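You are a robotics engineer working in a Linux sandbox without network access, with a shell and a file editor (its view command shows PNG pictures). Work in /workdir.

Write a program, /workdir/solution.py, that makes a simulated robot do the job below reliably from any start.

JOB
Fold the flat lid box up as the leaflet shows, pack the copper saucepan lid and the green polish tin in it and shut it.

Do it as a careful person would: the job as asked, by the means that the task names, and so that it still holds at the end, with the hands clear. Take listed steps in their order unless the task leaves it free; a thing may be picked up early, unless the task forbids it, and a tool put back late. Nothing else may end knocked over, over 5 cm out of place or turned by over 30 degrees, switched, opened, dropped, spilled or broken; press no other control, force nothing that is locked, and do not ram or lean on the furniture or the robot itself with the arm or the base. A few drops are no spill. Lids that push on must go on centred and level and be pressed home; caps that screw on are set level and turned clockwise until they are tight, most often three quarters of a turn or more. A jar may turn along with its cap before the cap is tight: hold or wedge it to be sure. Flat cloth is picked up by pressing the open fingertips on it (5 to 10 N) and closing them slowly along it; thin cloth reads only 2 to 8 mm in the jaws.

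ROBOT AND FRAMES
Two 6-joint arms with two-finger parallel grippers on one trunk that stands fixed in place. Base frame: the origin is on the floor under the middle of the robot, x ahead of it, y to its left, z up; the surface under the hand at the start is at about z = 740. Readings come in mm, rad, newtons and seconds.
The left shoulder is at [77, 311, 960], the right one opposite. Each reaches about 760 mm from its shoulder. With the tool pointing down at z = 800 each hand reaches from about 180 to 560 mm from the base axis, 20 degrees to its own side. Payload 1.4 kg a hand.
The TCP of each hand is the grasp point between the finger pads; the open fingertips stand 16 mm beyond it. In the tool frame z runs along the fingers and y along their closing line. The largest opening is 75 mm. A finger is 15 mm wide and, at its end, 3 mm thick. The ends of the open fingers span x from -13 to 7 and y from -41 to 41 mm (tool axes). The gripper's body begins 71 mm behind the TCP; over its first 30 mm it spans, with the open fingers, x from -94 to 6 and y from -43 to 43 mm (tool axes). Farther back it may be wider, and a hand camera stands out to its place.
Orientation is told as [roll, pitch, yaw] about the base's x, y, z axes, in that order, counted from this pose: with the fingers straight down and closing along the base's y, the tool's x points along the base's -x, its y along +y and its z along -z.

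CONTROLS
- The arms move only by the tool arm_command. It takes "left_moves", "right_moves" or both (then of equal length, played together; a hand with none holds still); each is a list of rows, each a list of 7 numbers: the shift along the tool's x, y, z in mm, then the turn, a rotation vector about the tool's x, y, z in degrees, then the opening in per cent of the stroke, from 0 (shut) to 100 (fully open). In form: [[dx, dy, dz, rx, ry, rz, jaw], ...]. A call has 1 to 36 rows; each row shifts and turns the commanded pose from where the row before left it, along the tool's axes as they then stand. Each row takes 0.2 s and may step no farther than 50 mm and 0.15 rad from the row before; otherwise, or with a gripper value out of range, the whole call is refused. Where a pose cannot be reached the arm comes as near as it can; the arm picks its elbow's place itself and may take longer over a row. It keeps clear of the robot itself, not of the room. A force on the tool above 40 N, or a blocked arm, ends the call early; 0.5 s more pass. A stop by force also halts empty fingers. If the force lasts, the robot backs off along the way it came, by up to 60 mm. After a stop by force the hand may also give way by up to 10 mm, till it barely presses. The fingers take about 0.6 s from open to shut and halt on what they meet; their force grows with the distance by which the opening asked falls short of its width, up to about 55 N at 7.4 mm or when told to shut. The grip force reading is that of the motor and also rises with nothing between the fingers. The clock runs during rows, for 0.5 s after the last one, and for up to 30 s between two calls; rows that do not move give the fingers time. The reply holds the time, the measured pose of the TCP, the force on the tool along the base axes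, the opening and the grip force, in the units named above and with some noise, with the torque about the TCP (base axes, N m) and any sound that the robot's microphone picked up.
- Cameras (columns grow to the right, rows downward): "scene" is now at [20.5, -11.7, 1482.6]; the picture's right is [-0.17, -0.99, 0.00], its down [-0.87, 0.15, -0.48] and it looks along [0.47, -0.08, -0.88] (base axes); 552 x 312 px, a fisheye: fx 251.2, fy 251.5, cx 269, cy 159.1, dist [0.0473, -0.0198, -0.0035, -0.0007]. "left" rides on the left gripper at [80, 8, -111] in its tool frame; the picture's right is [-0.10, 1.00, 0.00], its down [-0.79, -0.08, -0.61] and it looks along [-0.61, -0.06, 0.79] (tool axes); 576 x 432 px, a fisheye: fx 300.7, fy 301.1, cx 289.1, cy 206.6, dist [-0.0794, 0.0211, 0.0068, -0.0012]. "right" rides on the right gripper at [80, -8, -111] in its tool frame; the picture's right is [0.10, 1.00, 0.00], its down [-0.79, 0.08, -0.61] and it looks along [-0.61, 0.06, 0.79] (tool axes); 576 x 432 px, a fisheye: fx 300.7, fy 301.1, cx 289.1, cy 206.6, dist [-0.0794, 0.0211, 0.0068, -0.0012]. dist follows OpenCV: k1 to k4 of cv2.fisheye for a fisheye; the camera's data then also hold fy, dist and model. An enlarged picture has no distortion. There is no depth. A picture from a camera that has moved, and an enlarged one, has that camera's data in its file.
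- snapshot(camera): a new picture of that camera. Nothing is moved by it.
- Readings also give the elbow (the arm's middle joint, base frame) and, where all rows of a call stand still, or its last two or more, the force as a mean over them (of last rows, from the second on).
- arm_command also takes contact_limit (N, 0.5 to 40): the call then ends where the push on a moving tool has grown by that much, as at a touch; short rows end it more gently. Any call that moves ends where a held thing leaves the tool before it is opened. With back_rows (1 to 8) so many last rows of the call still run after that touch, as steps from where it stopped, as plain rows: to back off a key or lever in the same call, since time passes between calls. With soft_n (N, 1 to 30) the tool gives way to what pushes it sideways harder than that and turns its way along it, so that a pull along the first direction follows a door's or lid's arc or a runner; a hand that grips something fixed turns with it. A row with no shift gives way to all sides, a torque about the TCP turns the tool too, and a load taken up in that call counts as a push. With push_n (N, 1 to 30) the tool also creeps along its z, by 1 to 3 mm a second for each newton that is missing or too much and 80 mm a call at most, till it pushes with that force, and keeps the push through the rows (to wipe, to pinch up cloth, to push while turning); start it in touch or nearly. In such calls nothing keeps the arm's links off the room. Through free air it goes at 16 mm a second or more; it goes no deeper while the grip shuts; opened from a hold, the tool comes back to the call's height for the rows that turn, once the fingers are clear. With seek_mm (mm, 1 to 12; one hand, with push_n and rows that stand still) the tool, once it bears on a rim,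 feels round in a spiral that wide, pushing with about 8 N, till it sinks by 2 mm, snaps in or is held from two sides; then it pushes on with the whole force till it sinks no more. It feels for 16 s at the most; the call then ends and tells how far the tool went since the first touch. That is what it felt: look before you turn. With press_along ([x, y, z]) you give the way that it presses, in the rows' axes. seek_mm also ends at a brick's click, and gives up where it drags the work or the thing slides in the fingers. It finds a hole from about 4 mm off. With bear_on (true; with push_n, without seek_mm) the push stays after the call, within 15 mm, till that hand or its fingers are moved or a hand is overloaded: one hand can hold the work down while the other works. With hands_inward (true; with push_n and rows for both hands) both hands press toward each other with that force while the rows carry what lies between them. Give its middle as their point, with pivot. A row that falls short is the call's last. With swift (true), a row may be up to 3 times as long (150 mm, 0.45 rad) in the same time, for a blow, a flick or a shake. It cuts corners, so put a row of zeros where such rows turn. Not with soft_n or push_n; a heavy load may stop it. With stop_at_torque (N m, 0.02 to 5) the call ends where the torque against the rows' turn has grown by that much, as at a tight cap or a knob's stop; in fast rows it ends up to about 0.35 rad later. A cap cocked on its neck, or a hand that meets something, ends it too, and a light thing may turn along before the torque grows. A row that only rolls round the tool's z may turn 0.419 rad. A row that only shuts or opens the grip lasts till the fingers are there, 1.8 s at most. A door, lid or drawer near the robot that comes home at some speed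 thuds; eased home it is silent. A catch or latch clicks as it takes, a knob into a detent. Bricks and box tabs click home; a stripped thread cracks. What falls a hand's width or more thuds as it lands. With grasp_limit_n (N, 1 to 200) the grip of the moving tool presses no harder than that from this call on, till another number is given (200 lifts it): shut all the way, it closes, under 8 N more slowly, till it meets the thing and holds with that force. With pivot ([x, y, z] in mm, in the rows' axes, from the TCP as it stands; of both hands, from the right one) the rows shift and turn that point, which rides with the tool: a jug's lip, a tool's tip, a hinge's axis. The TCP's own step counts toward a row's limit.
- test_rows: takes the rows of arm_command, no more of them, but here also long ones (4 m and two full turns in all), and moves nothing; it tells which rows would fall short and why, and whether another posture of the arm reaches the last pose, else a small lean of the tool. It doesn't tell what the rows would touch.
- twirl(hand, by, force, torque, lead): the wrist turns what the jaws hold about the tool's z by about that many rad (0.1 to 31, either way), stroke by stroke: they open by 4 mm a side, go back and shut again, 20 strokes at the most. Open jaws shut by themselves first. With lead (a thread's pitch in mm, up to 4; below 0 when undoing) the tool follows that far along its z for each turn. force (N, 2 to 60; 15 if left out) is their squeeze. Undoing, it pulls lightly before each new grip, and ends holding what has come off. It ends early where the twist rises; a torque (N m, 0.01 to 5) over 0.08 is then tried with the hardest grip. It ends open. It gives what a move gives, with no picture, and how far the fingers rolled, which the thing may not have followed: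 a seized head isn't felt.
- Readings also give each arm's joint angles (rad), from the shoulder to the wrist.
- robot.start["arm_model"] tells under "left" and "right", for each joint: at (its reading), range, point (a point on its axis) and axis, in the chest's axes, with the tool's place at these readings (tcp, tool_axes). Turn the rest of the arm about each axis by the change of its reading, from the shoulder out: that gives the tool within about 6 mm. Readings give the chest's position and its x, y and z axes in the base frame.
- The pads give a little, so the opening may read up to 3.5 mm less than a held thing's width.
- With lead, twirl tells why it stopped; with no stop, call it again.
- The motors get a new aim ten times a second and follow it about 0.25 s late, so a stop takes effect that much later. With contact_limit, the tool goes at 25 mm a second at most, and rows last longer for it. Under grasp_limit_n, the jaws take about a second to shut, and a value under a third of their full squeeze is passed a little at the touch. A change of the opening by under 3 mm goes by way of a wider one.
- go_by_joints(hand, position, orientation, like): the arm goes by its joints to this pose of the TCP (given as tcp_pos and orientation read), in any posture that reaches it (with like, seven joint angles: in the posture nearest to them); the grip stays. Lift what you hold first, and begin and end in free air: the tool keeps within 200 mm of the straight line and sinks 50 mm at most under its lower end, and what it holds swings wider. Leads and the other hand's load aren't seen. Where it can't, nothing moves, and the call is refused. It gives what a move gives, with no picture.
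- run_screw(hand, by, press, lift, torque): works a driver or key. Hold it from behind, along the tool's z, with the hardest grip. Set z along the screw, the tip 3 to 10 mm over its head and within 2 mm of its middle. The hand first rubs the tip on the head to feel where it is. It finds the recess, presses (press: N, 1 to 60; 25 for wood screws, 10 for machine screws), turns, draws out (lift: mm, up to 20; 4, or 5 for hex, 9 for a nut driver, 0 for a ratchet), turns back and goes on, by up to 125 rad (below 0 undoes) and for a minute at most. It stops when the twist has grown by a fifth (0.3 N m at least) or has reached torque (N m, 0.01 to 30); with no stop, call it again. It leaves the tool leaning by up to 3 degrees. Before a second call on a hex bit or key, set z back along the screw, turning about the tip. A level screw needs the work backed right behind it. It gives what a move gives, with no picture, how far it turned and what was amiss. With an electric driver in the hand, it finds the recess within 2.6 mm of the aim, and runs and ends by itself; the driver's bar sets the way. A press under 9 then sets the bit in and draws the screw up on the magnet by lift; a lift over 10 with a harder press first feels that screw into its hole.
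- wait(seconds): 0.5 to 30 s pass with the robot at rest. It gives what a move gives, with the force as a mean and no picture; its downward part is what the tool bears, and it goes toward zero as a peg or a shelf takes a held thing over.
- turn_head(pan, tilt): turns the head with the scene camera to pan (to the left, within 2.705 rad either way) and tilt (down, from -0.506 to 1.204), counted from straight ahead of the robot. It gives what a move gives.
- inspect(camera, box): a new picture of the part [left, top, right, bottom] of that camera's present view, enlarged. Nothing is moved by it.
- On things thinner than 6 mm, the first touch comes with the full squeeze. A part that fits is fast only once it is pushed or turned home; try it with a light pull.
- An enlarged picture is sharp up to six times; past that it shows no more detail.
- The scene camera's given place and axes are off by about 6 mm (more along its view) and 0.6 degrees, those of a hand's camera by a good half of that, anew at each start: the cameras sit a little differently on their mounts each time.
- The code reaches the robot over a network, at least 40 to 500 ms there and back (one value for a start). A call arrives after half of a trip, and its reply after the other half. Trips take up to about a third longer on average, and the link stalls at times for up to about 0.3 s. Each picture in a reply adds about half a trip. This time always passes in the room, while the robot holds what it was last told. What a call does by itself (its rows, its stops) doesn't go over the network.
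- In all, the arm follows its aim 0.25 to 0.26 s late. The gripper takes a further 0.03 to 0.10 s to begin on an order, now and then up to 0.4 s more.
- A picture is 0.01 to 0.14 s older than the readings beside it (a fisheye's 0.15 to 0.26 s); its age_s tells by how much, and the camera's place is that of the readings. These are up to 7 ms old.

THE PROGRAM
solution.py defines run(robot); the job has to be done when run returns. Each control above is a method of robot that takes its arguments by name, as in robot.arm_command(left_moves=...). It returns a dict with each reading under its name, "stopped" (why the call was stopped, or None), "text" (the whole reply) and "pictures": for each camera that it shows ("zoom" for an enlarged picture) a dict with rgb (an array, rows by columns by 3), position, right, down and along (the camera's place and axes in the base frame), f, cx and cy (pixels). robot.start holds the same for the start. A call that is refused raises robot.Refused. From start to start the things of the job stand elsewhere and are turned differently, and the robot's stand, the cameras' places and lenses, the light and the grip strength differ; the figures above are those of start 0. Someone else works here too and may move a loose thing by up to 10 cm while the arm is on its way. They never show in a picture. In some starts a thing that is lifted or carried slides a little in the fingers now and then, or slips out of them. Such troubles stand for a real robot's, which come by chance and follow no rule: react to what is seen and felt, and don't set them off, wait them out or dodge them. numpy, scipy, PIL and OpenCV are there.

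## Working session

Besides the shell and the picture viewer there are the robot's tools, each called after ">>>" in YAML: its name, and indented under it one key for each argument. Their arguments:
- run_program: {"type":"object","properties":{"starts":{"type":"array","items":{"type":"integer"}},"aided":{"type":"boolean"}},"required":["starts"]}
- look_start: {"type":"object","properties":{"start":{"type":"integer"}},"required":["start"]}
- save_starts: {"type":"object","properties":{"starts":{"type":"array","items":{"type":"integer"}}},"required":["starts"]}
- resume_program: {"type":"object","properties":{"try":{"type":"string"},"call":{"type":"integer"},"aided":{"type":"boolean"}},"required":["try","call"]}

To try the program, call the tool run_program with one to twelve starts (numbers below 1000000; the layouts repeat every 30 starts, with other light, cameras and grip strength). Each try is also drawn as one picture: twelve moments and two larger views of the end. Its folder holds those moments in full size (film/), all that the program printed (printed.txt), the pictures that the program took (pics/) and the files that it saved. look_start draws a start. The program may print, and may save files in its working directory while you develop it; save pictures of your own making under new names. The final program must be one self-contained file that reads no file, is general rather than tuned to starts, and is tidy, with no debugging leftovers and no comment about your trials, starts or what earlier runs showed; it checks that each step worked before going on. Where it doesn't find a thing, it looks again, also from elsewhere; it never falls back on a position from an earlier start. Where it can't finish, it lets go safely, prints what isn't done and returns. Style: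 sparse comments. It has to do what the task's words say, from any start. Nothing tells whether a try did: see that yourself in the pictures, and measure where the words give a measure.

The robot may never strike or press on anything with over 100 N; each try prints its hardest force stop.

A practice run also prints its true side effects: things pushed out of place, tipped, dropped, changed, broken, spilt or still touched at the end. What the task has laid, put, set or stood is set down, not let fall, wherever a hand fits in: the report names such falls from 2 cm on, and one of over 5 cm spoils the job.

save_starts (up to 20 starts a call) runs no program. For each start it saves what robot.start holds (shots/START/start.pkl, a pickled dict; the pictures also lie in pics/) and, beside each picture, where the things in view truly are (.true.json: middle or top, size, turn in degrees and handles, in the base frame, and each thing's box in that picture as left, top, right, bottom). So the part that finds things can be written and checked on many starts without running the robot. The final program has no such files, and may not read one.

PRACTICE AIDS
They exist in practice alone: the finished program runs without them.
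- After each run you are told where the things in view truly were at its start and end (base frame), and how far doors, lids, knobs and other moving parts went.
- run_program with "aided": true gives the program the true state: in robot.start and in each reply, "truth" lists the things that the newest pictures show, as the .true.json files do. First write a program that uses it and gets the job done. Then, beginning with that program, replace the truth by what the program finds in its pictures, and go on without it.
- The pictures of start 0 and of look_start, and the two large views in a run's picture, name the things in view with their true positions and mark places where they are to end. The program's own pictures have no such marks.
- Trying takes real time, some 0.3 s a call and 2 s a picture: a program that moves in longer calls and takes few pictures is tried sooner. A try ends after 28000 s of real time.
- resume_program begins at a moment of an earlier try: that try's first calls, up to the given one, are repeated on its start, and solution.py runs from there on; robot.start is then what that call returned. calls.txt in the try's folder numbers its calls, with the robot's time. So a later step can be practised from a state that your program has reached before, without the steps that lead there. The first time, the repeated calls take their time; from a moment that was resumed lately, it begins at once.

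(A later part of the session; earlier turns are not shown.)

```bash
cd /workdir && cat src/mot.py src/ways.py src/room.py
```

```text
def tool(yaw, lean=0.0, toward=0.0):
    """Tool axes: fingers down, the body side at `yaw`, the hand leaning `lean` degrees to the bearing `toward`."""
    return turn(turn(Z, toward) @ Y, lean) @ turn(Z, yaw) @ DOWN


class Missed(Exception):
    """A step did not go as it should."""


class Stopped(Missed):
    """A move ended early."""


class Arms:
    """Turns way points (fingertip, tool axes, jaw) into rows and keeps track of the commanded poses."""

    def __init__(self, robot):
        self.robot = robot
        self.clicked = False
        self.error = {h: np.zeros(9) for h in HANDS}
        self.now = robot.wait(seconds=0.5)
        self.sent = {h: pose_of(self.now, h) for h in HANDS}
        self.jaw = {h: min(100.0, self.now[h + '_opening'] / 0.75) for h in HANDS}

    def to_tip(self, hand, p, R):
        p, R = true_pose(hand, p, R, self.error[hand])
        return p + R @ TIP, R

    def to_reading(self, hand, tip, axes):
        p, R = tip - axes @ TIP, axes
        for _ in range(3):
            got, S = true_pose(hand, p, R, self.error[hand])
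            p, R = p + tip - axes @ TIP - got, axes @ S.T @ R
        return p, Rot.from_matrix(R).as_matrix()

    def tip(self, hand):
        return self.to_tip(hand, *pose_of(self.now, hand))

    def aim(self, hand):
        return (*self.to_tip(hand, *self.sent[hand]), self.jaw[hand])

    def shifted(self, hand, by, jaw=None):
        p, R, j = self.aim(hand)
        return p + by, R, j if jaw is None else jaw

    def possible(self, hand, tip, axes, jaw):
        p, R = self.to_reading(hand, tip, axes)
        if not -25 < leeway(hand, p + R @ TIP, R) < 1:
            return tip, axes, jaw
        return (*self.to_tip(hand, *within_reach(hand, p, R)), jaw)

    def steps(self, ways, speed):
        track = {h: [self.aim(h)] for h in ways}
        for i in range(max(map(len, ways.values()))):
            legs, n = {}, 1
            for h, way in ways.items():
                p0, R0, j0 = track[h][-1]
                p, R, j = way[min(i, len(way) - 1)]
                legs[h] = p0, R0, j0, p - p0, rotvec(R0.T @ R), j - j0
                n = max(n, np.linalg.norm(p - p0) / (0.2 * speed), np.linalg.norm(legs[h][4]) / 0.135, abs(j - j0) / 35)
            n = math.ceil(n - 1e-3)
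            for h, (p0, R0, j0, dp, dr, dj) in legs.items():
                track[h] += [(p0 + dp * k / n, R0 @ spin(dr * k / n), j0 + dj * k / n) for k in range(1, n + 1)]
        return {h: t[1:] for h, t in track.items()}

    def play(self, speed=200.0, settle=0, **options):
        """`left` and `right` are lists of way points, played point for point."""
        ways = {h: [self.possible(h, *point) for point in options.pop(h)] for h in HANDS if h in options}
        track = {h: t + t[-1:] * settle for h, t in self.steps(ways, speed).items()}
        for _ in range(20):
            before = {h: self.aim(h) for h in HANDS}
            rows = {h + '_moves': [self.row(h, *point) for point in t[:36]] for h, t in track.items()}
            try:
                self.now = self.robot.arm_command(**rows, **options)
            except self.robot.Refused as why:
                for h in HANDS:
                    self.row(h, *before[h])
                raise Stopped(str(why))
            self.clicked |= 'click' in self.now['text']
            trouble = self.now['stopped'] or next((s for s in self.now['text'].split('\n') if 'out of reach' in s), None)
            if trouble:
                self.sent = {h: pose_of(self.now, h) for h in HANDS}
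                # Card that springs off a finger counts as a lost load: go on from that row.
                row = re.search(r'row (\d+).*left the tool', trouble)
                if not row:
                    raise Stopped(trouble)
                track = self.steps({h: track[h][int(row[1]) - 1:] if h in track else [before[h]] for h in HANDS}, speed)
            else:
                track = {h: t[36:] for h, t in track.items() if t[36:]}
            if not track:
                return
        raise Stopped('the move keeps stopping')

    def travel(self, **points):
        """Go through free air with the joints turning evenly, never under the straight line."""
        ways = {}
        for h, (tip, axes, jaw) in points.items():
            tip0, axes0, jaw0 = self.aim(h)
            q0, q1 = (inverse(h, p - R @ TIP, R)[0] for p, R in ((tip0, axes0), (tip, axes)))
            ways[h] = []
            for k in np.linspace(0, 1, 2 + int(abs(q1 - q0).max() / 0.35))[1:-1]:
                p, R, _, _ = forward(h, q0 + k * (q1 - q0))
                p = p + R @ TIP
                ways[h].append((vec(*p[:2], max(p[2], tip0[2] + k * (tip[2] - tip0[2]))), R, jaw0 + k * (jaw - jaw0)))
            ways[h].append((tip, axes, jaw))
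        self.play(speed=240, **ways)

    def catch_up(self):
        """In free air, take the read pose for the commanded one where stops have set them apart."""
        for h in HANDS:
            p, R = pose_of(self.now, h)
            if np.linalg.norm(p - self.sent[h][0]) > 8 or np.linalg.norm(rotvec(R.T @ self.sent[h][1])) > 0.06:
                say('catch up', h, p - self.sent[h][0], np.degrees(rotvec(R.T @ self.sent[h][1])))
                self.sent[h] = p, R

    def row(self, hand, tip, axes, jaw):
        p0, R0 = self.sent[hand]
        p, R = self.sent[hand] = self.to_reading(hand, tip, axes)
        self.jaw[hand] = min(100.0, max(0.0, jaw))
        return [float(x) for x in (*R0.T @ (p - p0), *np.degrees(rotvec(R0.T @ R)), self.jaw[hand])]

    def press(self, hand, newtons):
        """Lower or ease a hand in small steps until it bears about that force; tells how far it was lowered."""
        sunk = 0
        for _ in range(5):
            lack = newtons - self.now[hand + '_ft_force'][2]
            if -5 < lack < 0.5 or sunk > 11:
                break
            step = np.clip(1 + lack / 3, -3, 3.5)
            self.play(**{hand: [self.shifted(hand, -Z * step)]})
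            sunk += step
        return sunk


SIGN = {'left': -1, 'right': 1}
OTHER = {'left': 'right', 'right': 'left'}


def sin(degrees):
    return math.sin(math.radians(degrees))


def cos(degrees):
    return math.cos(math.radians(degrees))


def frame(x, z):
    return np.column_stack([x, np.cross(z, x), z])


# Way points in the frame of the box: (tip, axes, opening in mm[, force[, its offset from the tip]]).
def in_room(place, hand, tip, axes, opening, force=None, offset=0 * Z):
    R = turn(Z, place[2])
    point = vec(*place[:2], TABLE) + R @ tip, R @ axes, opening / 0.75
    return point if force is None else pushing(hand, point, R @ force, R @ offset)


def drawn_back(point, by):
    return point[0] - by * point[1][:, 2], *point[1:3]


def behind(point):
    return point[0] + vec(0, 100, -10), *point[1:]


def pin_point(u, v, axes, lift=0, press=0):
    return vec(u, v, 3 + lift), axes, 0, -press * Z


def corner_drop(axes):
    """How far the lowest corner of a leaning fingertip lies under the tip's middle."""
    return max(-7 * axes[2, 0], 13 * axes[2, 0])


def pinch_point(edge, out, axes, roll, width=75, lift=0, press=0, opening=75):
    S = turn(np.cross(out, Z), roll)
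    inner = vec(*edge, 2.5 + corner_drop(axes) + lift + 3 * sin(roll)) - min(68.5, width) * out
    return inner + S @ out * width / 2, S @ axes, opening, -press * Z - 2 * (roll > 0) * out, -S @ out * width / 2


def stroke_point(s, v, axes, roll, angle, opening=75, radius=55.5, lift=0, push=0, bend=0):
    S, along, across = turn(Y, s * np.interp(angle, (30, 70), (roll, 3))), vec(s * cos(angle), 0, sin(angle)), vec(-s * sin(angle), 0, cos(angle))
    half = S @ X * s * opening / 2
    return vec(s * 101.5, v, corner_drop(axes) + lift) + radius * along - half, S @ axes, opening, bend * across - push * along, half


def ear_point(s, t, angle, radius=44, lift=0, bend=0):
    """The outer, open finger low on an ear."""
    along, across = vec(-s * sin(angle), t * cos(angle), 0), vec(-s * cos(angle), -t * sin(angle), 0)
    axes = turn(Y, s * np.interp(angle, (60, 130), (6, -7))) @ tool(-90 * t, 40, 90 * t)
    half = -37.5 * s * axes[:, 1] * -t
    return vec(s * 103.5, t * 83.3, np.interp(angle, (40, 100), (20, 26)) + lift) + radius * along - (1.4 + 5.5 * sin(max(angle, 0))) * across - half, axes, 75, bend * across, half


def wall_point(angle, radius, lean, lift=0, push=0, bend=0):
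    """The lower, open finger under the front wall."""
    axes = tool(0, lean, -90)
    half = -37.5 * axes[:, 1]
    return vec(15, -86.6 - radius * cos(angle), 2.5 + lift + radius * sin(angle)) - half, axes, 75, vec(0, push + bend * sin(angle), bend * cos(angle)), half


def roll_point(angle, lean, opening=0, radius=38, bend=0):
    """The finger nearer the box on the inner wall, which is turned over by `angle`."""
    axes, along, across = tool(0, lean, -90), vec(0, sin(angle), cos(angle)), vec(0, cos(angle), -sin(angle))
    half = opening / 2 * axes[:, 1]
    return vec(20, -86.6 + 6.7 * sin(angle / 2), 56.6 + 6.7 * cos(angle / 2)) + radius * along - 1.4 * across - half, axes, opening, bend * across, half


def wall_pinch(opening, w, lean=0, push=0):
    """The outer finger behind the front wall, the inner one over the inner wall."""
    axes = tool(0, lean, -90)
    return vec(20, -87, w) + opening / 2 * axes[:, 1], axes, opening, vec(0, push, -3)


def side_grip(hand, s, opening=0, lift=0, press=0, angle=90):
    g = SIGN[hand]
    return vec(s * (101.5 + 23 * cos(angle) + opening / 8), -30 * g, 24 + lift), turn(Y, s * (90 - angle)) @ tool(90 * g, 32, -90 * g), opening, -press * Z


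def wall_grip(opening=0, lift=0, press=0, tilt=0):
    S = turn(X, tilt)
    return vec(0, -88, lift) + S @ vec(0, 4.8, 24), S @ tool(0), opening, -press * Z


def ray(degrees):
    return vec(0, cos(degrees), sin(degrees))


def on_lid(back, lid, along, inward=0):
    return vec(0, 86.6, 1.5) + 55 * ray(back) + along * ray(back + lid) + inward * ray(back + lid + 90)


def flap_grip(back, lid, flap, opening=0, out=0, slant=20, u=30):
    d, S = ray(back + lid + flap), turn(ray(back + lid + flap + 90), slant)
    return on_lid(back, lid, 163.1) + 22 * d + u * X + out * S @ d, S @ frame(-X, -d), opening


def wing_grip(back, lid, s, angle, opening=0, out=0):
    a = ray(back + lid)
    S = turn(a, -s * angle)
    axes = S @ turn(ray(back + lid + 90), -3 * s) @ frame(-s * X, -a)
    return on_lid(back, lid, 126) + s * 97.2 * X + S @ X * s * 33 - out * axes[:, 2], axes, opening


def lid_push(back, lid, along, opening, push=0, away=0, lift=0):
    """The upper finger on the lid's outside; the lower one ends behind the back wall."""
    axes, n = tool(0, np.interp(back + lid, (60, 120, 160), (53, 56, 44)), 90), ray(back + lid + 90)
    axes = turn(Z, 15 - opening / 5) @ axes
    half = -opening / 2 * axes[:, 1]
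    return on_lid(back, lid, along, -3) + vec(0, away, lift) - half, axes, opening, push * n, half


def front_stop(away=0, lift=0, push=0):
    return vec(0, -90 - away, 40 + lift), tool(0, 50, -90), 0, push * Y


def back_stop(away=0, lift=0, push=0):
    axes = tool(0, 10, 90)
    half = -37.5 * axes[:, 1]
    return vec(0, 92 + away, 36 + lift) - half, axes, 75, -push * Y, half + 20 * Z


def flap_hold(gape, inset, roll=26, above=0, push=0, press=0):
    """One finger on top of the lid, the other on the flap."""
    axes = tool(0, roll - gape, -90)
    half = -37.5 * axes[:, 1]
    return on_lid(90, 90 - gape, 163.1 - inset, -1.4 - above) + half, axes, 75, push * Y - press * Z, -half if press else half


GRID = np.stack(np.meshgrid(np.arange(150, 1000, 4.0), np.arange(-750, 800, 4.0), TABLE, indexing='ij'), -1)[:, :, 0]
PLACES = np.stack(np.meshgrid(np.arange(310, 540, 10.0), np.arange(-160, 161, 16.0), np.arange(-36, 41, 4.0)), -1).reshape(-1, 3)
PLENTY = 18


class Room:
    """The table's front edge and the foot of the leaflet, and where between them the box is best worked on."""

    def __init__(self, cam):
        x, y, px = GRID[..., 0], GRID[..., 1], cam.project(GRID)
        rgb = sample(cam.rgb, px).astype(np.float32)
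        seen = cam.inside(px) & (sample(cam.hidden, px) == 0)
        bare = seen & (cardness(rgb) < 0.08) & (abs(y) < 480)
        self.grey = np.median(rgb[bare & (x > 380) & (x < 750)], 0)
        light = np.log(rgb.mean(2) + 5)
        rise = np.ma.median(np.ma.array(light[4:] - light[:-4], mask=~(bare[4:] & bare[:-4])), 1).filled(0)
        self.edge = x[rise[:70].argmax() + 3, 0]
        white = np.uint8(seen & (rgb[..., 2] > 1.25 * self.grey[2]) & (x > 450) & (x < 880) & (abs(y) < 560))
        count, labels, stats, _ = cv2.connectedComponentsWithStats(cv2.morphologyEx(white, cv2.MORPH_CLOSE, np.ones((5, 5))))
        leaflet = np.zeros_like(white)
        if count > 1:
            cv2.fillConvexPoly(leaflet, cv2.convexHull(cv2.findNonZero(np.uint8(labels == 1 + stats[1:, 4].argmax()))), 1)
        self.free = 4 * (cv2.distanceTransform(1 - leaflet, cv2.DIST_L2, 5) - cv2.distanceTransform(leaflet, cv2.DIST_L2, 5))
        self.drawings = cv2.dilate(np.uint8(cardness(rgb * self.grey.mean() / self.grey) > 0.04) * leaflet, np.ones((3, 3)))

    def drawn_on(self, points):
        return sample(self.drawings, (points[..., 1::-1] - GRID[0, 0, 1::-1]) / 4) > 0

    def off_leaflet(self, points):
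        return sample(self.free, (points[:, :2] - GRID[0, 0, :2])[:, ::-1] / 4)

    def ease(self, place, step):
        """How far (about mm) the hands stay from the ends of their reach, the trunk, the leaflet and each other."""
        room, balls = [], []
        for hand, point in step.items():
            tip, axes, jaw = in_room(place, hand, *point)
            balls.append(arm_balls(hand, tip, axes, jaw))
            near = balls[-1][:104]
            trunk = np.hypot(np.maximum(near[:, 0] - 145, 0), np.maximum(near[:, 2] - 893, 0))
            room += [leeway(hand, tip, axes), (trunk - near[:, 3]).min() - 15, (self.off_leaflet(near) + 0.15 * (near[:, 2] - TABLE) - near[:, 3]).min()]
        return min(room + [3 * (gap(*balls) - 10)] if len(balls) > 1 else room)

    def reachable(self, places, script):
        """A quick upper bound of the ease at many places; what is pressed on has to lie on the table."""
        R = Rot.from_euler('z', places[:, 2:], degrees=True).as_matrix()
        origin, bound = places * vec(1, 1, 0) + TABLE * Z, np.full(len(places), float(PLENTY))
        for hand, (tip, axes, opening, *force) in {id(p): (h, p) for step in script for h, p in step.items()}.values():
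            bound = np.minimum(bound, leeway(hand, origin + R @ tip, R @ axes))
            if force and force[0][2] < -3:
                bound = np.minimum(bound, (origin + R @ tip)[:, 0] - self.edge + 3)
        return bound

    def best(self, places, costs, script, outline, floor=-np.inf):
        """(score, ease, place) of the best of these places, or None if none scores over `floor`."""
        bound, found, script = self.reachable(places, script), None, list(script)
        for i in np.argsort(costs - bound):
            if bound[i] - costs[i] <= floor:
                break
            card = outline @ turn(Z, places[i, 2]).T + places[i] * vec(1, 1, 0)
            ease = min(bound[i], self.off_leaflet(card).min() - 5, card[:, 0].mean() - self.edge - 30) if costs[i] else bound[i]
            for k, step in enumerate(script):
                if ease - costs[i] <= floor:
                    script.insert(0, script.pop(max(k - 1, 0)))
                    break
                ease = min(ease, self.ease(places[i], step))
            if ease - costs[i] > floor:
                floor, found = ease - costs[i] + 0.5, (ease - costs[i], ease, places[i])
        return found


Item = collections.namedtuple('Item', 'name hand radius level grip width seat yaw approach colour')
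PAN_LID = Item('saucepan lid', 'left', 53, 5, 17, 26, (27, 4), -60, 300, lambda r, g, b: (r > 1.45 * g) & (r > 2 * b))
TIN = Item('polish tin', 'right', 25, 9, 4, 48, (-62, -10), 0, 150, lambda r, g, b: (g > 1.2 * r) & (g > 1.15 * b))


def spot(cam, item, grey):
    """Where the round patch of an item's colour lies on the table, or None."""
    grid = np.stack(np.meshgrid(np.arange(170, 880, 1.5), np.arange(-620, 780, 1.5), TABLE + item.level, indexing='ij'), -1)[:, :, 0]
    px = cam.project(grid)
    rgb = (cv2.GaussianBlur(cam.rgb, (0, 0), 0.8) + np.float32(2)) / grey
    mask = sample(np.uint8(item.colour(*np.moveaxis(rgb, 2, 0)) & (rgb.max(2) > 0.2) & (cam.hidden == 0)), px) * cam.inside(px)
    mask = cv2.morphologyEx(cv2.morphologyEx(mask, cv2.MORPH_CLOSE, np.ones((5, 5))), cv2.MORPH_OPEN, np.ones((3, 3)))
    best, found = 0.3, None
    for contour in cv2.findContours(mask, cv2.RETR_EXTERNAL, cv2.CHAIN_APPROX_SIMPLE)[0]:
        (j, i), radius = cv2.minEnclosingCircle(contour)
        filled = math.sqrt(cv2.contourArea(cv2.convexHull(contour)) / math.pi)
        misfit = max(abs(1.5 * r / item.radius - 1) for r in (radius / 1.08, filled))
        if misfit < best:
            best, found = misfit, grid[0, 0, :2] + 1.5 * vec(i, j)
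    return found
```

```bash
cd /workdir && cat src/dev.py src/aid.py exp.py brief.sh seg.sh ed.py; sed -n 1,70p src/kin.py
```

```text
import pickle, time as _time
np.set_printoptions(precision=1, suppress=True, linewidth=200)
_OUT = open('out.txt', 'w')
SHORT = {'left side': 'S-', 'right side': 'S+', 'left front ear': 'FE-', 'right front ear': 'FE+', 'left back ear': 'BE-', 'right back ear': 'BE+', 'front wall': 'FW', 'wall top': 'WT', 'inner wall': 'IW', 'back wall': 'BW', 'lid': 'LID', 'left lid wing': 'W-', 'right lid wing': 'W+', 'lid flap': 'FL'}


def say(*a):
    print(*a, file=_OUT, flush=True)


class Logged:
    def __init__(self, robot):
        self._r = robot; self.start = robot.start; self.Refused = robot.Refused; self.log = []; self.n = 0; self.t0 = _time.time()
        self.truth = {}; self.take(robot.start)

    def take(self, r):
        self.fresh = {t['name']: t for t in r.get('truth') or []}
        t = self.fresh.get('flat lid box lid')
        if t and 'flat lid box back wall' not in self.fresh and 'flat lid box' in self.truth:
            b = self.fresh.get('flat lid box', self.truth['flat lid box']); c = turn(Z, -b['yaw']) @ (vec(*t['centre']) - vec(*b['centre'][:2], TABLE))
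            self.fresh['flat lid box back wall'] = {'now': min(np.arange(-10, 100, 0.5), key=lambda k: np.linalg.norm(on_lid(k, t['now'], 81.5) - c))}
        self.truth.update(self.fresh)

    def __getattr__(self, name):
        def f(**kw):
            r = getattr(self._r, name)(**kw)
            self.n += 1
            self.take(r)
            self.log.append((name, kw, {**r, 'n': self.n, 'known': {k: t.get('now', [*t.get('centre', [0, 0, 0]), t.get('yaw')]) for k, t in self.truth.items()}, 'fresh': list(self.fresh),
                                        'cal': bool(JOB) and r.get('pictures') and pickle.loads(pickle.dumps((JOB[0].arms.error, JOB[0].eyes.mount, JOB[0].place, JOB[0].angles, {k: v for k, v in JOB[0].arms.now.items() if k not in ('pictures', 'truth', 'text')})))}))
            if name in ('arm_command', 'go_by_joints', 'wait'):
                extra = r['text'].split('head pan, tilt')[-1].split('\n')[1:]
                extra += [f'{k}: {v}' for k, v in r.items() if 'sound' in k or 'heard' in k]
                extra = [e for e in extra if 'stops so far' not in e]
                if extra: say('   !', self.n, ' | '.join(extra)[:300])
            return r
        return f

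    def angles(self):
        b = self.truth.get('flat lid box', {})
        return (f"| {b['centre'][0]:.0f},{b['centre'][1]:.0f},{b['centre'][2] - 741:.0f} y{b['yaw']:.0f} t{b['tilt']} " if b else '') + ' '.join(f"{s}={self.fresh['flat lid box ' + n]['now']:.0f}" for n, s in SHORT.items() if abs(self.fresh.get('flat lid box ' + n, {}).get('now', 0)) > 1.5)

    def save(self):
        pickle.dump(self.log, open('log.pkl', 'wb'))
        say('real time', _time.time() - self.t0, 'calls', self.n)


def show(a, tag, *hands):
    s = ''
    b = a.robot.truth.get('flat lid box'); place = vec(*b['centre'][:2], b['yaw']) + getattr(JOB[0], 'off', 0) if b else JOB[0].place
    for h in hands:
        p, R = a.tip(h); B = turn(Z, place[2]).T
        s += f" {h[0]} at {B @ (p - vec(*place[:2], TABLE))} o{a.now[h + '_opening']:.1f} g{a.now[h + '_gripper_force']:.0f} err {(B @ (p - a.aim(h)[0])).round()} F {(B @ a.now[h + '_ft_force']).round()}"
    g = gap(*[arm_balls(h, *a.aim(h)) for h in HANDS])
    say(a.robot.n, tag, ' '.join(s.replace('. ', ' ').replace('.]', ']').replace('[ ', '[').split()), f'gap{g:.0f}' if g < 60 else '', changed(a.robot.angles()))


def changed(s, last=[set()]):
    w = s.split(); out = ' '.join(x for x in w if x not in last[0] or x == '|'); last[0] = set(w); return out


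JOB = []


def mark(job, name):
    """Save the program's state so that resume_program can go on from this call."""
    strip = lambda o: {k: v for k, v in vars(o).items() if k not in ('robot', 'arms', 'eyes', 'picture')}
    strip0 = strip
    strip = lambda o: {k: ('OBJ', type(v).__name__, {a: (b * 0 if a in ('rgb', 'hidden') else b) for a, b in vars(v).items()}) if type(v).__name__ in ('Camera', 'Room') else v for k, v in strip0(o).items()}
    pickle.dump((strip(job), strip(job.arms), strip(job.eyes), job.robot.n, job.robot.truth), open(f'state_{name}.pkl', 'wb'))
    say('== MARK', name, 'call', job.robot.n, 'time', job.arms.now['time'], job.robot.angles())


def restore(robot, blob):
    import base64, zlib
    now = robot.wait(seconds=0.5)
    j, a, e, robot.n, t = min((pickle.loads(zlib.decompress(base64.b64decode(b))) for b in blob), key=lambda s: sum(abs(vec(*s[1]['now'][h + '_joint angles']) - now[h + '_joint angles']).sum() for h in HANDS))
    robot.n += 1
    j, a, e = [{k: _obj(v) for k, v in d.items()} for d in (j, a, e)]
    robot.truth = {**t, **robot.truth}
    job, arms, eyes = Job.__new__(Job), Arms.__new__(Arms), Eyes.__new__(Eyes)
    vars(job).update(j, robot=robot, arms=arms, eyes=eyes); vars(arms).update(a, robot=robot); vars(eyes).update(e, robot=robot, arms=arms)
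    return job


def _obj(v):
    if not (isinstance(v, tuple) and v and isinstance(v[0], str) and v[0] == 'OBJ'): return v
    k = globals()[v[1]]; c = k.__new__(k); vars(c).update(v[2]); return c


def run(robot):
    import traceback
    robot = Logged(robot); job = None
    try:
        job = restore(robot, STATE) if 'STATE' in globals() else Job(robot)
        JOB.append(job); go(job, job.arms, robot)
    except Exception:
        say(''.join(traceback.format_exc().splitlines(True)[-1:]), [f.lineno for f in traceback.extract_tb(__import__('sys').exc_info()[2])])
        if job: show(job.arms, 'crash', *HANDS)
    finally:
        if job: mark(job, 'end')
        robot.save()


NAMES = {'side-': 'left side', 'side+': 'right side', 'front ear-': 'left front ear', 'front ear+': 'right front ear', 'back ear-': 'left back ear', 'back ear+': 'right back ear', 'front': 'front wall', 'top': 'wall top', 'inner': 'inner wall', 'back': 'back wall', 'lid': 'lid', 'wing-': 'left lid wing', 'wing+': 'right lid wing', 'flap': 'lid flap'}
_play = Arms.play


def _logged_play(self, *a, **k):
    _play(self, *a, **k)
    who = __import__('sys')._getframe(1)
    if who.f_back.f_code.co_name != 'park' and who.f_back.f_code.co_name != 'calibrate':
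        while who.f_code.co_name in ('go', 'reach', 'travel', 'trim', 'press'): who = who.f_back
        show(self, who.f_code.co_name, *[h for h in HANDS if h in k])


def compare(job, x):
    T = job.robot.truth; s = str(x[:3])
    if 'flat lid box' in T:
        true = vec(*T['flat lid box']['centre'][:2], T['flat lid box']['yaw'])
        if not hasattr(job, 'off'): job.off = x[:3] - true
        s += f" d{x[:3] - job.off - true}" + '?' * ('flat lid box' not in job.robot.fresh)
    for k, n in NAMES.items():
        t = T.get('flat lid box ' + n, {}).get('now'); v = x[SLOT[k]]
        if abs(v - job.angles[k]) > 2.5 and not (k in WALL and job.wall_stands() and x[SLOT['front']] > 78): s += f' {SHORT[n]}={v:.0f}' + (f'/{t:.0f}' if t is not None else '')
    return s


Arms.play = _logged_play


def go(job, a, robot):
    job.work()
    say('DONE', {k: round(v) for k, v in job.angles.items()})
# usage: sh brief.sh runprefix  -> steps, misses
for d in runs/$1*; do echo "$d: $(grep -E 'MARK|MISSED|Error|Unfinished|DONE|catch up|real time' $d/out.txt | grep -v calibrated0 | sed -E "s/== MARK ([^ ]*) call ([0-9]*).*/\1@\2/; s/MISSED (sides up|front wall up and rolled over)/MISS/; s/DONE.*('back'.*'flap': [0-9]*).*/DONE \1/; s/_(up|in|into_their|square|and|packed)([0-9])/\2/" | cut -c1-${2:-90} | tr '\n' ' ')"; done
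# usage: sh seg.sh rundir from to [width]
awk -v a=$2 -v b=$3 '{n=$1+0; if ($1=="!") n=$2+0; if (n>0) cur=n; if (cur>=a && cur<=b) print}' runs/$1/out.txt | cut -c1-${4:-230}
def sub(f,a,b,n=1):
    f='src/'+f+'.py'; s=open(f).read(); assert s.count(a)>=1,(f,a); open(f,'w').write(s.replace(a,b) if n==0 else s.replace(a,b,n))
def fn(f,name,new,indent=''):
    """replace a whole def (or append when missing)"""
    import re
    f='src/'+f+'.py'; s=open(f).read()
    m=re.search(r'^'+indent+r'def '+name+r'\(.*?\n(?=\n*(?:'+(indent+r'\S|' if indent else '')+r'\S|\Z))',s,re.S|re.M)
    assert m,name
    new=new.strip('\n')+'\n' if new else ''
    open(f,'w').write(s[:m.start()]+new+(s[m.end():] if new else s[m.end():].lstrip('\n')))
import collections
import contextlib
import functools
import math
import re

import cv2
import numpy as np
from scipy.optimize import least_squares
from scipy.spatial.transform import Rotation as Rot

TABLE = 740.0
HANDS = ('left', 'right')
DOWN = np.diag([-1.0, 1.0, -1.0])
TIP = np.array([0.0, 0.0, 16.0])
STIFFNESS = np.array([200e3, 300e3, 250e3, 20e3, 13e3, 12e3])
LIMITS = np.array([[-2.58, 3.02], [-1.536, 2.059], [0.035, 3.054], [-1.536, 1.536], [0.035, 3.107], [-2.059, 2.059]])


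def vec(*a):
    return np.array(a, float)


def unit(v):
    v = np.asarray(v, float)
    return v / np.linalg.norm(v)


def turn(axis, degrees):
    return cv2.Rodrigues(unit(axis) * math.radians(degrees))[0]


def spin(v):
    return cv2.Rodrigues(np.asarray(v, float))[0]


def rotvec(R):
    return Rot.from_matrix(R).as_rotvec()


X, Y, Z = np.eye(3)


def wrap(a):
    return (a + math.pi) % (2 * math.pi) - math.pi


def arm_base(hand):
    return vec(60, 300 if hand == 'left' else -300, 960)


def inverse(hand, p, R):
    """Joint angles (right-arm signs) for one or many TCP poses, and the spare reach in mm."""
    x, y, z = R.T
    w = (p - arm_base(hand)).T - 166.5 * z - 44.0 * x
    q1 = np.arctan2(w[1], w[0])
    c, s = np.cos(q1), np.sin(q1)
    pitch = np.arctan2(c * z[0] + s * z[1], z[2]) % (2 * math.pi)
    q5 = np.arctan2(np.hypot(c * z[0] + s * z[1], z[2]), c * z[1] - s * z[0])
    r, h = np.hypot(w[0], w[1]) - 20 - 73.8 * np.sin(pitch), w[2] - 73.8 * np.cos(pitch)
    d = np.hypot(r, h)
    bend = np.arccos(np.clip((d * d - 264 ** 2 - 252.2 ** 2) / (2 * 264 * 252.2), -1, 1))
    q2 = np.arctan2(r, h) - np.arctan2(252.2 * np.sin(bend), 264 + 252.2 * np.cos(bend))
    q3 = bend + 0.2402
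    on_x, on_y = (np.cos(pitch) * (c * a[0] + s * a[1]) - np.sin(pitch) * a[2] for a in (x, y))
    return np.array([q1, q2, q3, wrap(pitch - q2 - q3), q5, np.arctan2(-on_y, on_x)]).T, 516.2 - d


def leeway(hand, tip, axes):
    """How far (about mm) a pose is from the ends of the arm's reach and of its joints."""
```

```bash
cd /workdir && sh brief.sh 063; sh seg.sh 063_start78 170 262 210
```

```text
runs/063_start62: blank_found0@7 sides0@78 sides1@110 sides2@142 sides3@172 sides4@204 sides5@235 MISS left hand out of reach, approached as far as the arm can: row 15 (row 15: the arm can catch up left [  5.6  -0.9 -12. ] [-1.3  0.9  0.1] sides6@243 MISS left hand out of reach, approached as far as the arm can: row 15 (row 15: the arm can sides7@251 MISS left hand out of reach, approached as far as the arm can: row 15 (row 15: the arm can catch up left [ 4.4 -2.8 -9.4] [-1.3  1.  -0.1] sides8@259 MISS left hand out of reach, approached as far as the arm can: row 15 (row 15: the arm can sides9@267 MISS left hand out of reach, approached as far as the arm can: row 15 (row 15: the arm can catch up left [ 2.8  2.6 -9.5] [-1.5  1.1  0.3] sides10@275 MISS left hand out of reach, approached as far as the arm can: row 15 (row 15: the arm can catch up left [-1.2 -0.7 -8.7] [-1.5  1.   0.3] sides11@283 <run_path>.Unfinished: "sides up" did not succeed end@283 real time 504.00326228141785 calls 283 
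runs/063_start63: blank_found0@7 sides0@67 sides1@83 sides2@122 front_ears0@150 back_ears0@179 front_wall0@207 front_wall1@249 tabs0@260 back_ears0@289 back_wall0@316 far_wing0@337 near_wing0@358 flap0@378 catch up right [ 7.6  1.9 -3.7] [ 0.  -0.1 -0.2] saucepan_lid0@409 polish_tin0@425 lid_shut0@449 DONE 'back': 86, 'lid': 93, 'flap': 62 end@449 real time 976.7326974868774 calls 449 
runs/063_start66: blank_found0@7 MISS stopped in row 2 (right hand): the force on the tool passed its limit at 40 N (the re sides0@65 MISS right hand out of reach, approached as far as the arm can: row 2 (row 2: the arm woul catch up left [-1.6 -0.6 43.7] [ 6.  -0.5 -0.2] sides1@93 sides2@121 sides3@160 sides4@176 front_ears0@207 back_ears0@224 front_wall0@260 MISS stopped in row 4 (right hand): the force on the tool passed its limit at 43 N (the re front_wall1@293 front_wall2@314 tabs0@325 back_ears0@344 back_wall0@361 far_wing0@382 near_wing0@403 flap0@423 saucepan_lid0@446 polish_tin0@470 lid_shut0@494 DONE 'back': 86, 'lid': 94, 'flap': 75 end@494 real time 1084.5141386985779 calls 494 
runs/063_start75: blank_found0@7 sides0@78 sides1@118 front_ears0@145 back_ears0@174 front_wall0@202 front_wall1@226 tabs0@237 back_ears0@266 back_wall0@293 far_wing0@314 near_wing0@335 flap0@355 saucepan_lid0@378 polish_tin0@402 lid_shut0@426 DONE 'back': 86, 'lid': 92, 'flap': 61 end@426 real time 898.6463849544525 calls 426 
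runs/063_start76: blank_found0@7 sides0@68 sides1@99 sides2@115 sides3@155 front_ears0@174 back_ears0@192 front_wall0@220 front_wall1@244 tabs0@255 back_ears0@274 back_wall0@301 far_wing0@322 near_wing0@343 flap0@363 MISSED saucepan lid packed the left hand holds 0.0 mm saucepan_lid0@384 saucepan_lid1@399 polish_tin0@423 lid_shut0@447 DONE 'back': 86, 'lid': 94, 'flap': 75 end@447 real time 964.7030568122864 calls 447 
runs/063_start78: blank_found0@7 sides0@79 sides1@127 front_ears0@145 back_ears0@164 front_wall0@192 MISS stopped in row 4 (right hand): the force on the tool passed its limit at 42 N (the re front_wall1@233 MISS stopped in row 10 (right hand): the force on the tool passed its limit at 42 N (the r catch up right [-0.1  4.5 -7.6] [-0.3  0.3 -0.4] front_wall2@260 MISS the right hand holds 57.9 mm front_wall3@278 MISS stopped in row 10 (right hand): the force on the tool passed its limit at 41 N (the r front_wall4@305 MISS stopped in row 10 (right hand): the force on the tool passed its limit at 42 N (the r front_wall5@332 MISS stopped in row 10 (right hand): the force on the tool passed its limit at 46 N (the r front_wall6@359 MISS stopped in row 10 (right hand): the force on the tool passed its limit at 42 N (the r front_wall7@386 MISS stopped in row 10 (right hand): the force on the tool passed its limit at 43 N (the r front_wall8@413 MISS stopped in row 10 (right hand): the force on the tool passed its limit at 40 N (the r front_wall9@440 MISS stopped in row 10 (right hand): the force on the tool passed its limit at 41 N (the r front_wall10@457 MISS stopped in row 10 (right hand): the force on the tool passed its limit at 45 N (the r front_wall11@484 <run_path>.Unfinished: "front wall up and rolled over" did not succeed end@484 real time 1055.2441461086273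 calls 484 
runs/063_start84: blank_found0@7 sides0@68 sides1@118 front_ears0@137 back_ears0@155 front_wall0@183 front_wall1@207 tabs0@218 back_ears0@237 back_wall0@272 far_wing0@293 near_wing0@314 flap0@334 MISSED saucepan lid packed left hand out of reach, approached as far as the arm can: row 7 saucepan_lid0@366 saucepan_lid1@381 polish_tin0@397 lid_shut0@421 DONE 'back': 86, 'lid': 92, 'flap': 62 end@421 real time 922.6689352989197 calls 421 
runs/063_start87: blank_found0@7 sides0@77 sides1@116 front_ears0@134 back_ears0@151 front_wall0@179 MISS stopped in row 4 (right hand): the force on the tool passed its limit at 46 N (the re front_wall1@202 front_wall2@231 tabs0@242 back_ears0@261 back_wall0@278 catch up right [-1.2  0.6 -7.9] [-0.7 -0.2 -0.6] far_wing0@299 near_wing0@320 flap0@340 MISSED saucepan lid packed left hand out of reach, approached as far as the arm can: row 7 catch up left [-7.6 -7.9 14.6] [ 0.2 -2.7  0. ] saucepan_lid0@362 saucepan_lid1@385 catch up left [-4.2  6.8 -0.5] [ 0.5  0.  -0.5] polish_tin0@409 lid_shut0@433 DONE 'back': 88, 'lid': 93, 'flap': 87 end@433 real time 955.6196236610413 calls 433 
170 shift_by_side r at [101 -29.8 25.2] o2.1 g50 err [2 2 -0] F [5 4 -0]  |
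171 shift_by_side r at [102.6 -32 25.8] o2.1 g50 err [-2 0 0] F [-6 -5 1]  | 437,16,1 y-19
172 leave_side r at [110.5 -33.2 89.2] o49.8 g0 err [0 -1 -4] F [7 6 -2]  | S+=78
  seen [428.   16.1 -18.9] d[ 0.3 -1.1 -0. ] S+=78/78 [104]
plan [428.   16.1 -18.9] -> [428.   16.1 -18.9] 17 None
177 take_side l at [-115.2 29.2 92.1] o50.4 g0 err [-2 0 -2] F [2 -0 1]  |
  seen [428.3  17.2 -18.9] d[ 0.6  0.1 -0. ] [0]
179 take_side l at [-107.7 29.3 25 ] o2.1 g50 err [0 0 -0] F [-5 -1 3]  | 438,17,1 S-=74
180 raise_front r at [ 14.5 -196.2 91.6] o73.8 g0 err [-0 -1 0] F [-0 -0 2]  |
181 raise_front l at [-105.4 29.6 65.3] o2.1 g50 err [-1 1 -2] F [0 -1 -4] r at [ 18.8 -196.6 51.5] o73.8 g0 err [0 -0 1] F [-1 -0 2]  | 435,19,23 t9 S-=65
182 hover r at [ 18.4 -197.2 38.9] o73.8 g0 err [0 -1 -1] F [-0 0 2]  |
183 raise_front r at [ 18.4 -169 39 ] o73.8 g0 err [0 0 1] F [-2 -2 1]  | 436,21,23
184 raise_front l at [-108.4 29.4 22.9] o2.1 g50 err [14 -7 10] F [-4 0 20]  | 435,22,1 t0 S-=75 FW=6 WT=3 IW=2
185 raise_front r at [ 11 -105.9 68.8] o74.1 g2 err [0 -6 -6] F [-4 -6 0]  | 441,29,0 y-16 S-=74 FW=42
186 raise_front r at [11.8 -61.7 71.2] o73.9 g1 err [-2 -10 -3] F [-6 -7 1]  | S+=74 FE-=87 FE+=86 FW=81
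187 raise_front r at [12.3 -64.6 68.4] o73.9 g0 err [-2 -8 -2] F [-0 -2 3]  | FE-=86 FE+=85 FW=78
188 raise_front r at [11.6 -67 64.1] o73.9 g1 err [-2 -8 -3] F [-0 -2 3]  | 442,29,0 FE-=84 FE+=84 FW=74
189 raise_front r at [ 6.3 -157.7 125.7] o73.8 g0 err [-0 -1 -2] F [0 0 -2]  | 442,29,1 FE-=73 FE+=76 FW=39
190 leave_side l at [-113 25 93.4] o50.1 g0 err [1 2 -2] F [-0 -0 -3]  | 442,26,0 y-17
  seen [432.   25.1 -16.6] d[-0.7 -2.   0.3] S+=74/74 FE+=78/76 BE+=73/75 FW=35/39 WT=6/1 IW=7/1 [83]
== MARK front_wall_up0 call 192 time 363.4 | 442,26,0 y-17 t0 
>> front wall up and rolled over 1
plan [432.   25.1 -16.6] -> [420. -48. -28.] 10 ['right', 1]
195 pick r at [123.1 -377 73.7] o73.8 g0 err [-1 3 -0] F [-7 -1 -0]  |
polish tin [ 441. -372.] [ 440.4 -372.5] [448.0, -373.0, 749.0]
197 pick r at [119.7 -378.3 26.3] o73.8 g0 err [-1 2 0] F [1 0 2]  |
198 pick r at [121.2 -381.2 4.8] o45.8 g50 err [0 2 1] F [-7 -0 1]  |
199 set_aside r at [120.9 -381.8 11.4] o45.8 g50 err [0 1 -2] F [0 -1 -4]  |
200 set_down r at [147.9 -454.9 4.9] o45.8 g50 err [1 1 1] F [-1 -1 3]  |
201 set_down r at [147.5 -454.6 71 ] o68.3 g0 err [1 1 -3] F [0 0 -2]  |
203 take_side r at [107.5 -30.4 94.4] o50.2 g0 err [-1 1 0] F [-7 -5 -0]  | S-=74 S+=74 BE-=76 BE+=75
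  seen [432.1  24.9 -16.5] d[-0.6 -2.2  0.4] IW=3/1 [34]
205 take_side r at [101.1 -29.9 23.8] o2.1 g50 err [0 3 0] F [5 5 1]  | 443,25,1 y-16 S+=88 FE-=72 FE+=82 FW=34
206 shift_by_side r at [101.3 -29.7 24.2] o2.1 g50 err [-0 3 -2] F [6 5 -1]  | 442,25,1
207 shift_by_side r at [103.4 -32.1 23.5] o2.1 g50 err [-3 2 -2] F [4 4 -2]  | 426,-45,1 y-27 S+=87
208 leave_side r at [112.2 -32.2 89.7] o49.9 g0 err [-1 2 -4] F [3 2 -3]  | 426,-45,0 S+=78 FE+=76
  seen [416.2 -46.6 -27.2] d[-0.5 -2.7 -0.4] S+=78/78 FW=33/34 WT=2/1 IW=6/1 [124]
plan [416.2 -46.6 -27.2] -> [416.2 -46.6 -27.2] 15 None
213 take_side l at [-113.2 29.2 92.4] o50.4 g0 err [-0 1 -2] F [0 -0 2]  |
  seen [416.4 -45.2 -27.3] d[-0.3 -1.4 -0.4] [0]
215 take_side l at [-106.4 30.3 26 ] o2.1 g50 err [-0 0 1] F [-4 1 2]  | 425,-45,1
216 roll_front l at [-108.3 32 23.3] o2.1 g50 err [17 -9 12] F [-4 1 15]  |
217 curl_wall r at [ 21.3 -228.8 116.4] o52.2 g0 err [2 -0 -1] F [2 -1 2]  | 425,-45,0
218 hover r at [ 20.8 -218.1 53 ] o52.2 g0 err [1 0 1] F [-1 -1 2]  |
219 curl_wall r at [ 12.1 -134.6 81.6] o51.8 g0 err [5 -4 -3] F [-3 -3 1]  | 437,-27,1 y-22 t1 S-=76 S+=74 FE-=83 FE+=83 FW=70 WT=10 IW=10
220 curl_wall l at [-103.6 28.3 23.9] o2.2 g50 err [7 -3 9] F [-2 6 16]  | 436,-33,1 y-24 t0 S-=90 FE-=89 FE+=84 FW=74
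221 curl_wall r at [13 -97.5 81.8] o51.8 g0 err [1 -1 -1] F [-3 -7 2]  | 436,-33,0 FE-=90 FE+=93 FW=90 WT=15 IW=13
222 curl_wall r at [12.9 -98.1 82.4] o52.0 g0 err [2 1 -1] F [5 1 2]  | 436,-33,1 WT=14
223 curl_wall r at [13.1 -83.9 66.6] o52.2 g1 err [1 11 6] F [1 -1 7]  | 436,-33,0 S+=77 FE+=102 WT=44 IW=20
224 curl_wall r at [11.9 -81.3 54.4] o52.3 g1 err [1 18 9] F [-0 -1 12]  | S+=84 FE+=107 WT=59 IW=32
225 curl_wall r at [ 9.2 -80.3 47.7] o42.9 g1 err [-1 25 16] F [1 -2 27]  | S+=86 FE-=108 FW=91 WT=52 IW=48
   ! 226 stopped in row 4 (right hand): the force on the tool passed its limit at 42 N (the readings are from after the stop); the commanded pose is now the measured one
MISSED front wall up and rolled over stopped in row 4 (right hand): the force on the tool passed its limit at 42 N (the readings are from after the stop); the commanded pose is now the measured one
227 back_off l at [-102.9 16.8 24.8] o43.0 g0 err [-1 0 -1] F [-4 0 1] r at [11.5 -83.1 50.8] o73.1 g0 err [0 2 1] F [-0 -1 1]  | 441,-22,0 S-=88 S+=84 FE-=90 FE+=94 FW=90 IW=55
228 back_off l at [-101.2 20.8 59 ] o43.0 g0 err [-2 -0 -5] F [-1 -1 -3] r at [ 12.4 -107.2 87.3] o73.1 g0 err [-3 -2 -8] F [1 -1 -2]  | 446,-4,0 S-=78 S+=79 FE-=84 FE+=85 BE-=75 FW=71 WT=34 IW=38
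229 back_off l at [-103.3 21.1 118.8] o43.0 g0 err [-2 -1 -3] F [-0 0 -2] r at [ 9.6 -115.5 144.6] o73.1 g0 err [-3 -1 -8] F [-1 -0 -1]  | 449,2,0 S+=78 FE-=77 FE+=78 FW=50 WT=28 IW=32
  seen [439.1  -0.7 -23.2] d[-0.6 -3.9  0.7] S-=77/78 FE-=82/77 FE+=81/78 BE-=67/75 BE+=69/75 FW=53/50 WT=81/28 IW=87/32 [884, 330]
== MARK front_wall_up1 call 233 time 436.2 | 449,2,0 y-24 t0 
>> front wall up and rolled over 2
plan [439.1  -0.7 -23.2] -> [420. -48. -28.] 11 ['right', 1]
236 take_side r at [105.3 -34.5 86 ] o51.7 g0 err [-5 -2 -8] F [-2 -1 1]  |
  seen [438.7  -0.9 -23.2] d[-0.9 -4.   0.6] WT=78/28 IW=82/32 [394]
238 take_side r at [100.4 -34.4 23.8] o2.1 g50 err [-2 -2 -6] F [5 4 1]  | 449,0,1 y-23 S+=88 FE-=76 FE+=86 FW=49
239 shift_by_side r at [100.8 -34.6 24.2] o2.1 g50 err [-1 -2 -7] F [3 3 -1]  |
240 shift_by_side r at [102.4 -34.3 24.5] o2.1 g50 err [-4 -4 -7] F [4 4 -2]  | 426,-47,1 y-28 S-=77 FE+=85 FW=48
241 leave_side r at [110.9 -33.5 92.3] o49.9 g0 err [-1 -3 -7] F [-0 0 -3]  | S+=78 FE+=77
  seen [416.2 -48.2 -27.8] d[-0.5 -2.3  0. ] BE-=72/75 FW=50/48 WT=35/28 IW=24/32 [66]
plan [416.2 -48.2 -27.8] -> [416.2 -48.2 -27.8] 16 None
246 take_side l at [-113.8 26.6 93.3] o50.6 g0 err [-0 -1 -1] F [3 -0 1]  |
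  seen [417.1 -47.2 -27.9] d[ 0.4 -1.4 -0.1] BE-=69/75 [0]
248 take_side l at [-106.8 27.9 24.4] o2.1 g51 err [0 -1 -0] F [-6 0 6]  | 425,-48,0 y-29 S-=74 FE-=73
249 roll_front l at [-109 29.6 22 ] o2.1 g50 err [17 -10 11] F [-4 -3 15]  | 425,-48,1 S-=73
250 catch_wall r at [ 18.8 -173 116.3] o75.0 g0 err [-0 -3 -4] F [0 -1 2]  | 425,-48,0 S-=74
251 hover r at [ 15.4 -112.8 67.8] o75.0 g0 err [-3 -4 -3] F [-2 -1 2]  | 425,-48,1
252 catch_wall r at [14.6 -90.2 64.1] o75.0 g0 err [-3 -5 -6] F [-2 -3 2]  | 425,-48,0 S+=77 FE-=75 FE+=78 FW=53
253 catch_wall l at [-101.8 29.9 23.3] o2.1 g50 err [ 7 -10 9] F [-3 0 19]  | S-=90 FE-=87
254 catch_wall r at [13.1 -64.4 72.9] o75.0 g0 err [-3 -8 -11] F [1 -5 1]  | 426,-48,0 y-28 S+=74 FE-=90 FE+=94 FW=88 WT=26 IW=31
   ! 255 stopped in row 10 (right hand): the force on the tool passed its limit at 42 N (the readings are from after the stop); the commanded pose is now the measured one
MISSED front wall up and rolled over stopped in row 10 (right hand): the force on the tool passed its limit at 42 N (the readings are from after the stop); the commanded pose is now the measured one
256 back_off l at [-100.3 20 26 ] o43.0 g0 err [0 -0 1] F [-0 1 0] r at [16.3 -71 64.2] o74.9 g0 err [1 4 3] F [-0 -0 1]  | 430,-40,0 S-=83 S+=80 FE-=89 FE+=96 WT=35 IW=55
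257 back_off l at [-100.8 38.9 60.3] o43.0 g0 err [-1 1 -4] F [1 -0 -2] r at [19.3 -78.5 97.5] o74.9 g0 err [-0 2 -11] F [0 2 -3]  | 432,-34,0 S-=78 S+=78 FE-=78 FE+=78 FW=51 WT=28 IW=37
258 back_off l at [-99.7 44.7 119.3] o43.0 g0 err [1 -2 -4] F [0 -1 -3] r at [19.9 -76.9 154.7] o74.9 g0 err [-0 3 -8] F [-2 -1 -1]  |
catch up right [-0.1  4.5 -7.6] [-0.3  0.3 -0.4]
  seen [421.2 -37.1 -27.4] d[-1.5 -4.2  0.5] FE-=90/78 FE+=87/78 BE+=70/75 FW=54/51 WT=41/28 [132]
== MARK front_wall_up2 call 260 time 498.1 | 432,-34,0 y-28 t0 WT=28 IW=37
>> front wall up and rolled over 3
plan [421.2 -37.1 -27.4] -> [421.2 -37.1 -27.4] 16 None
```

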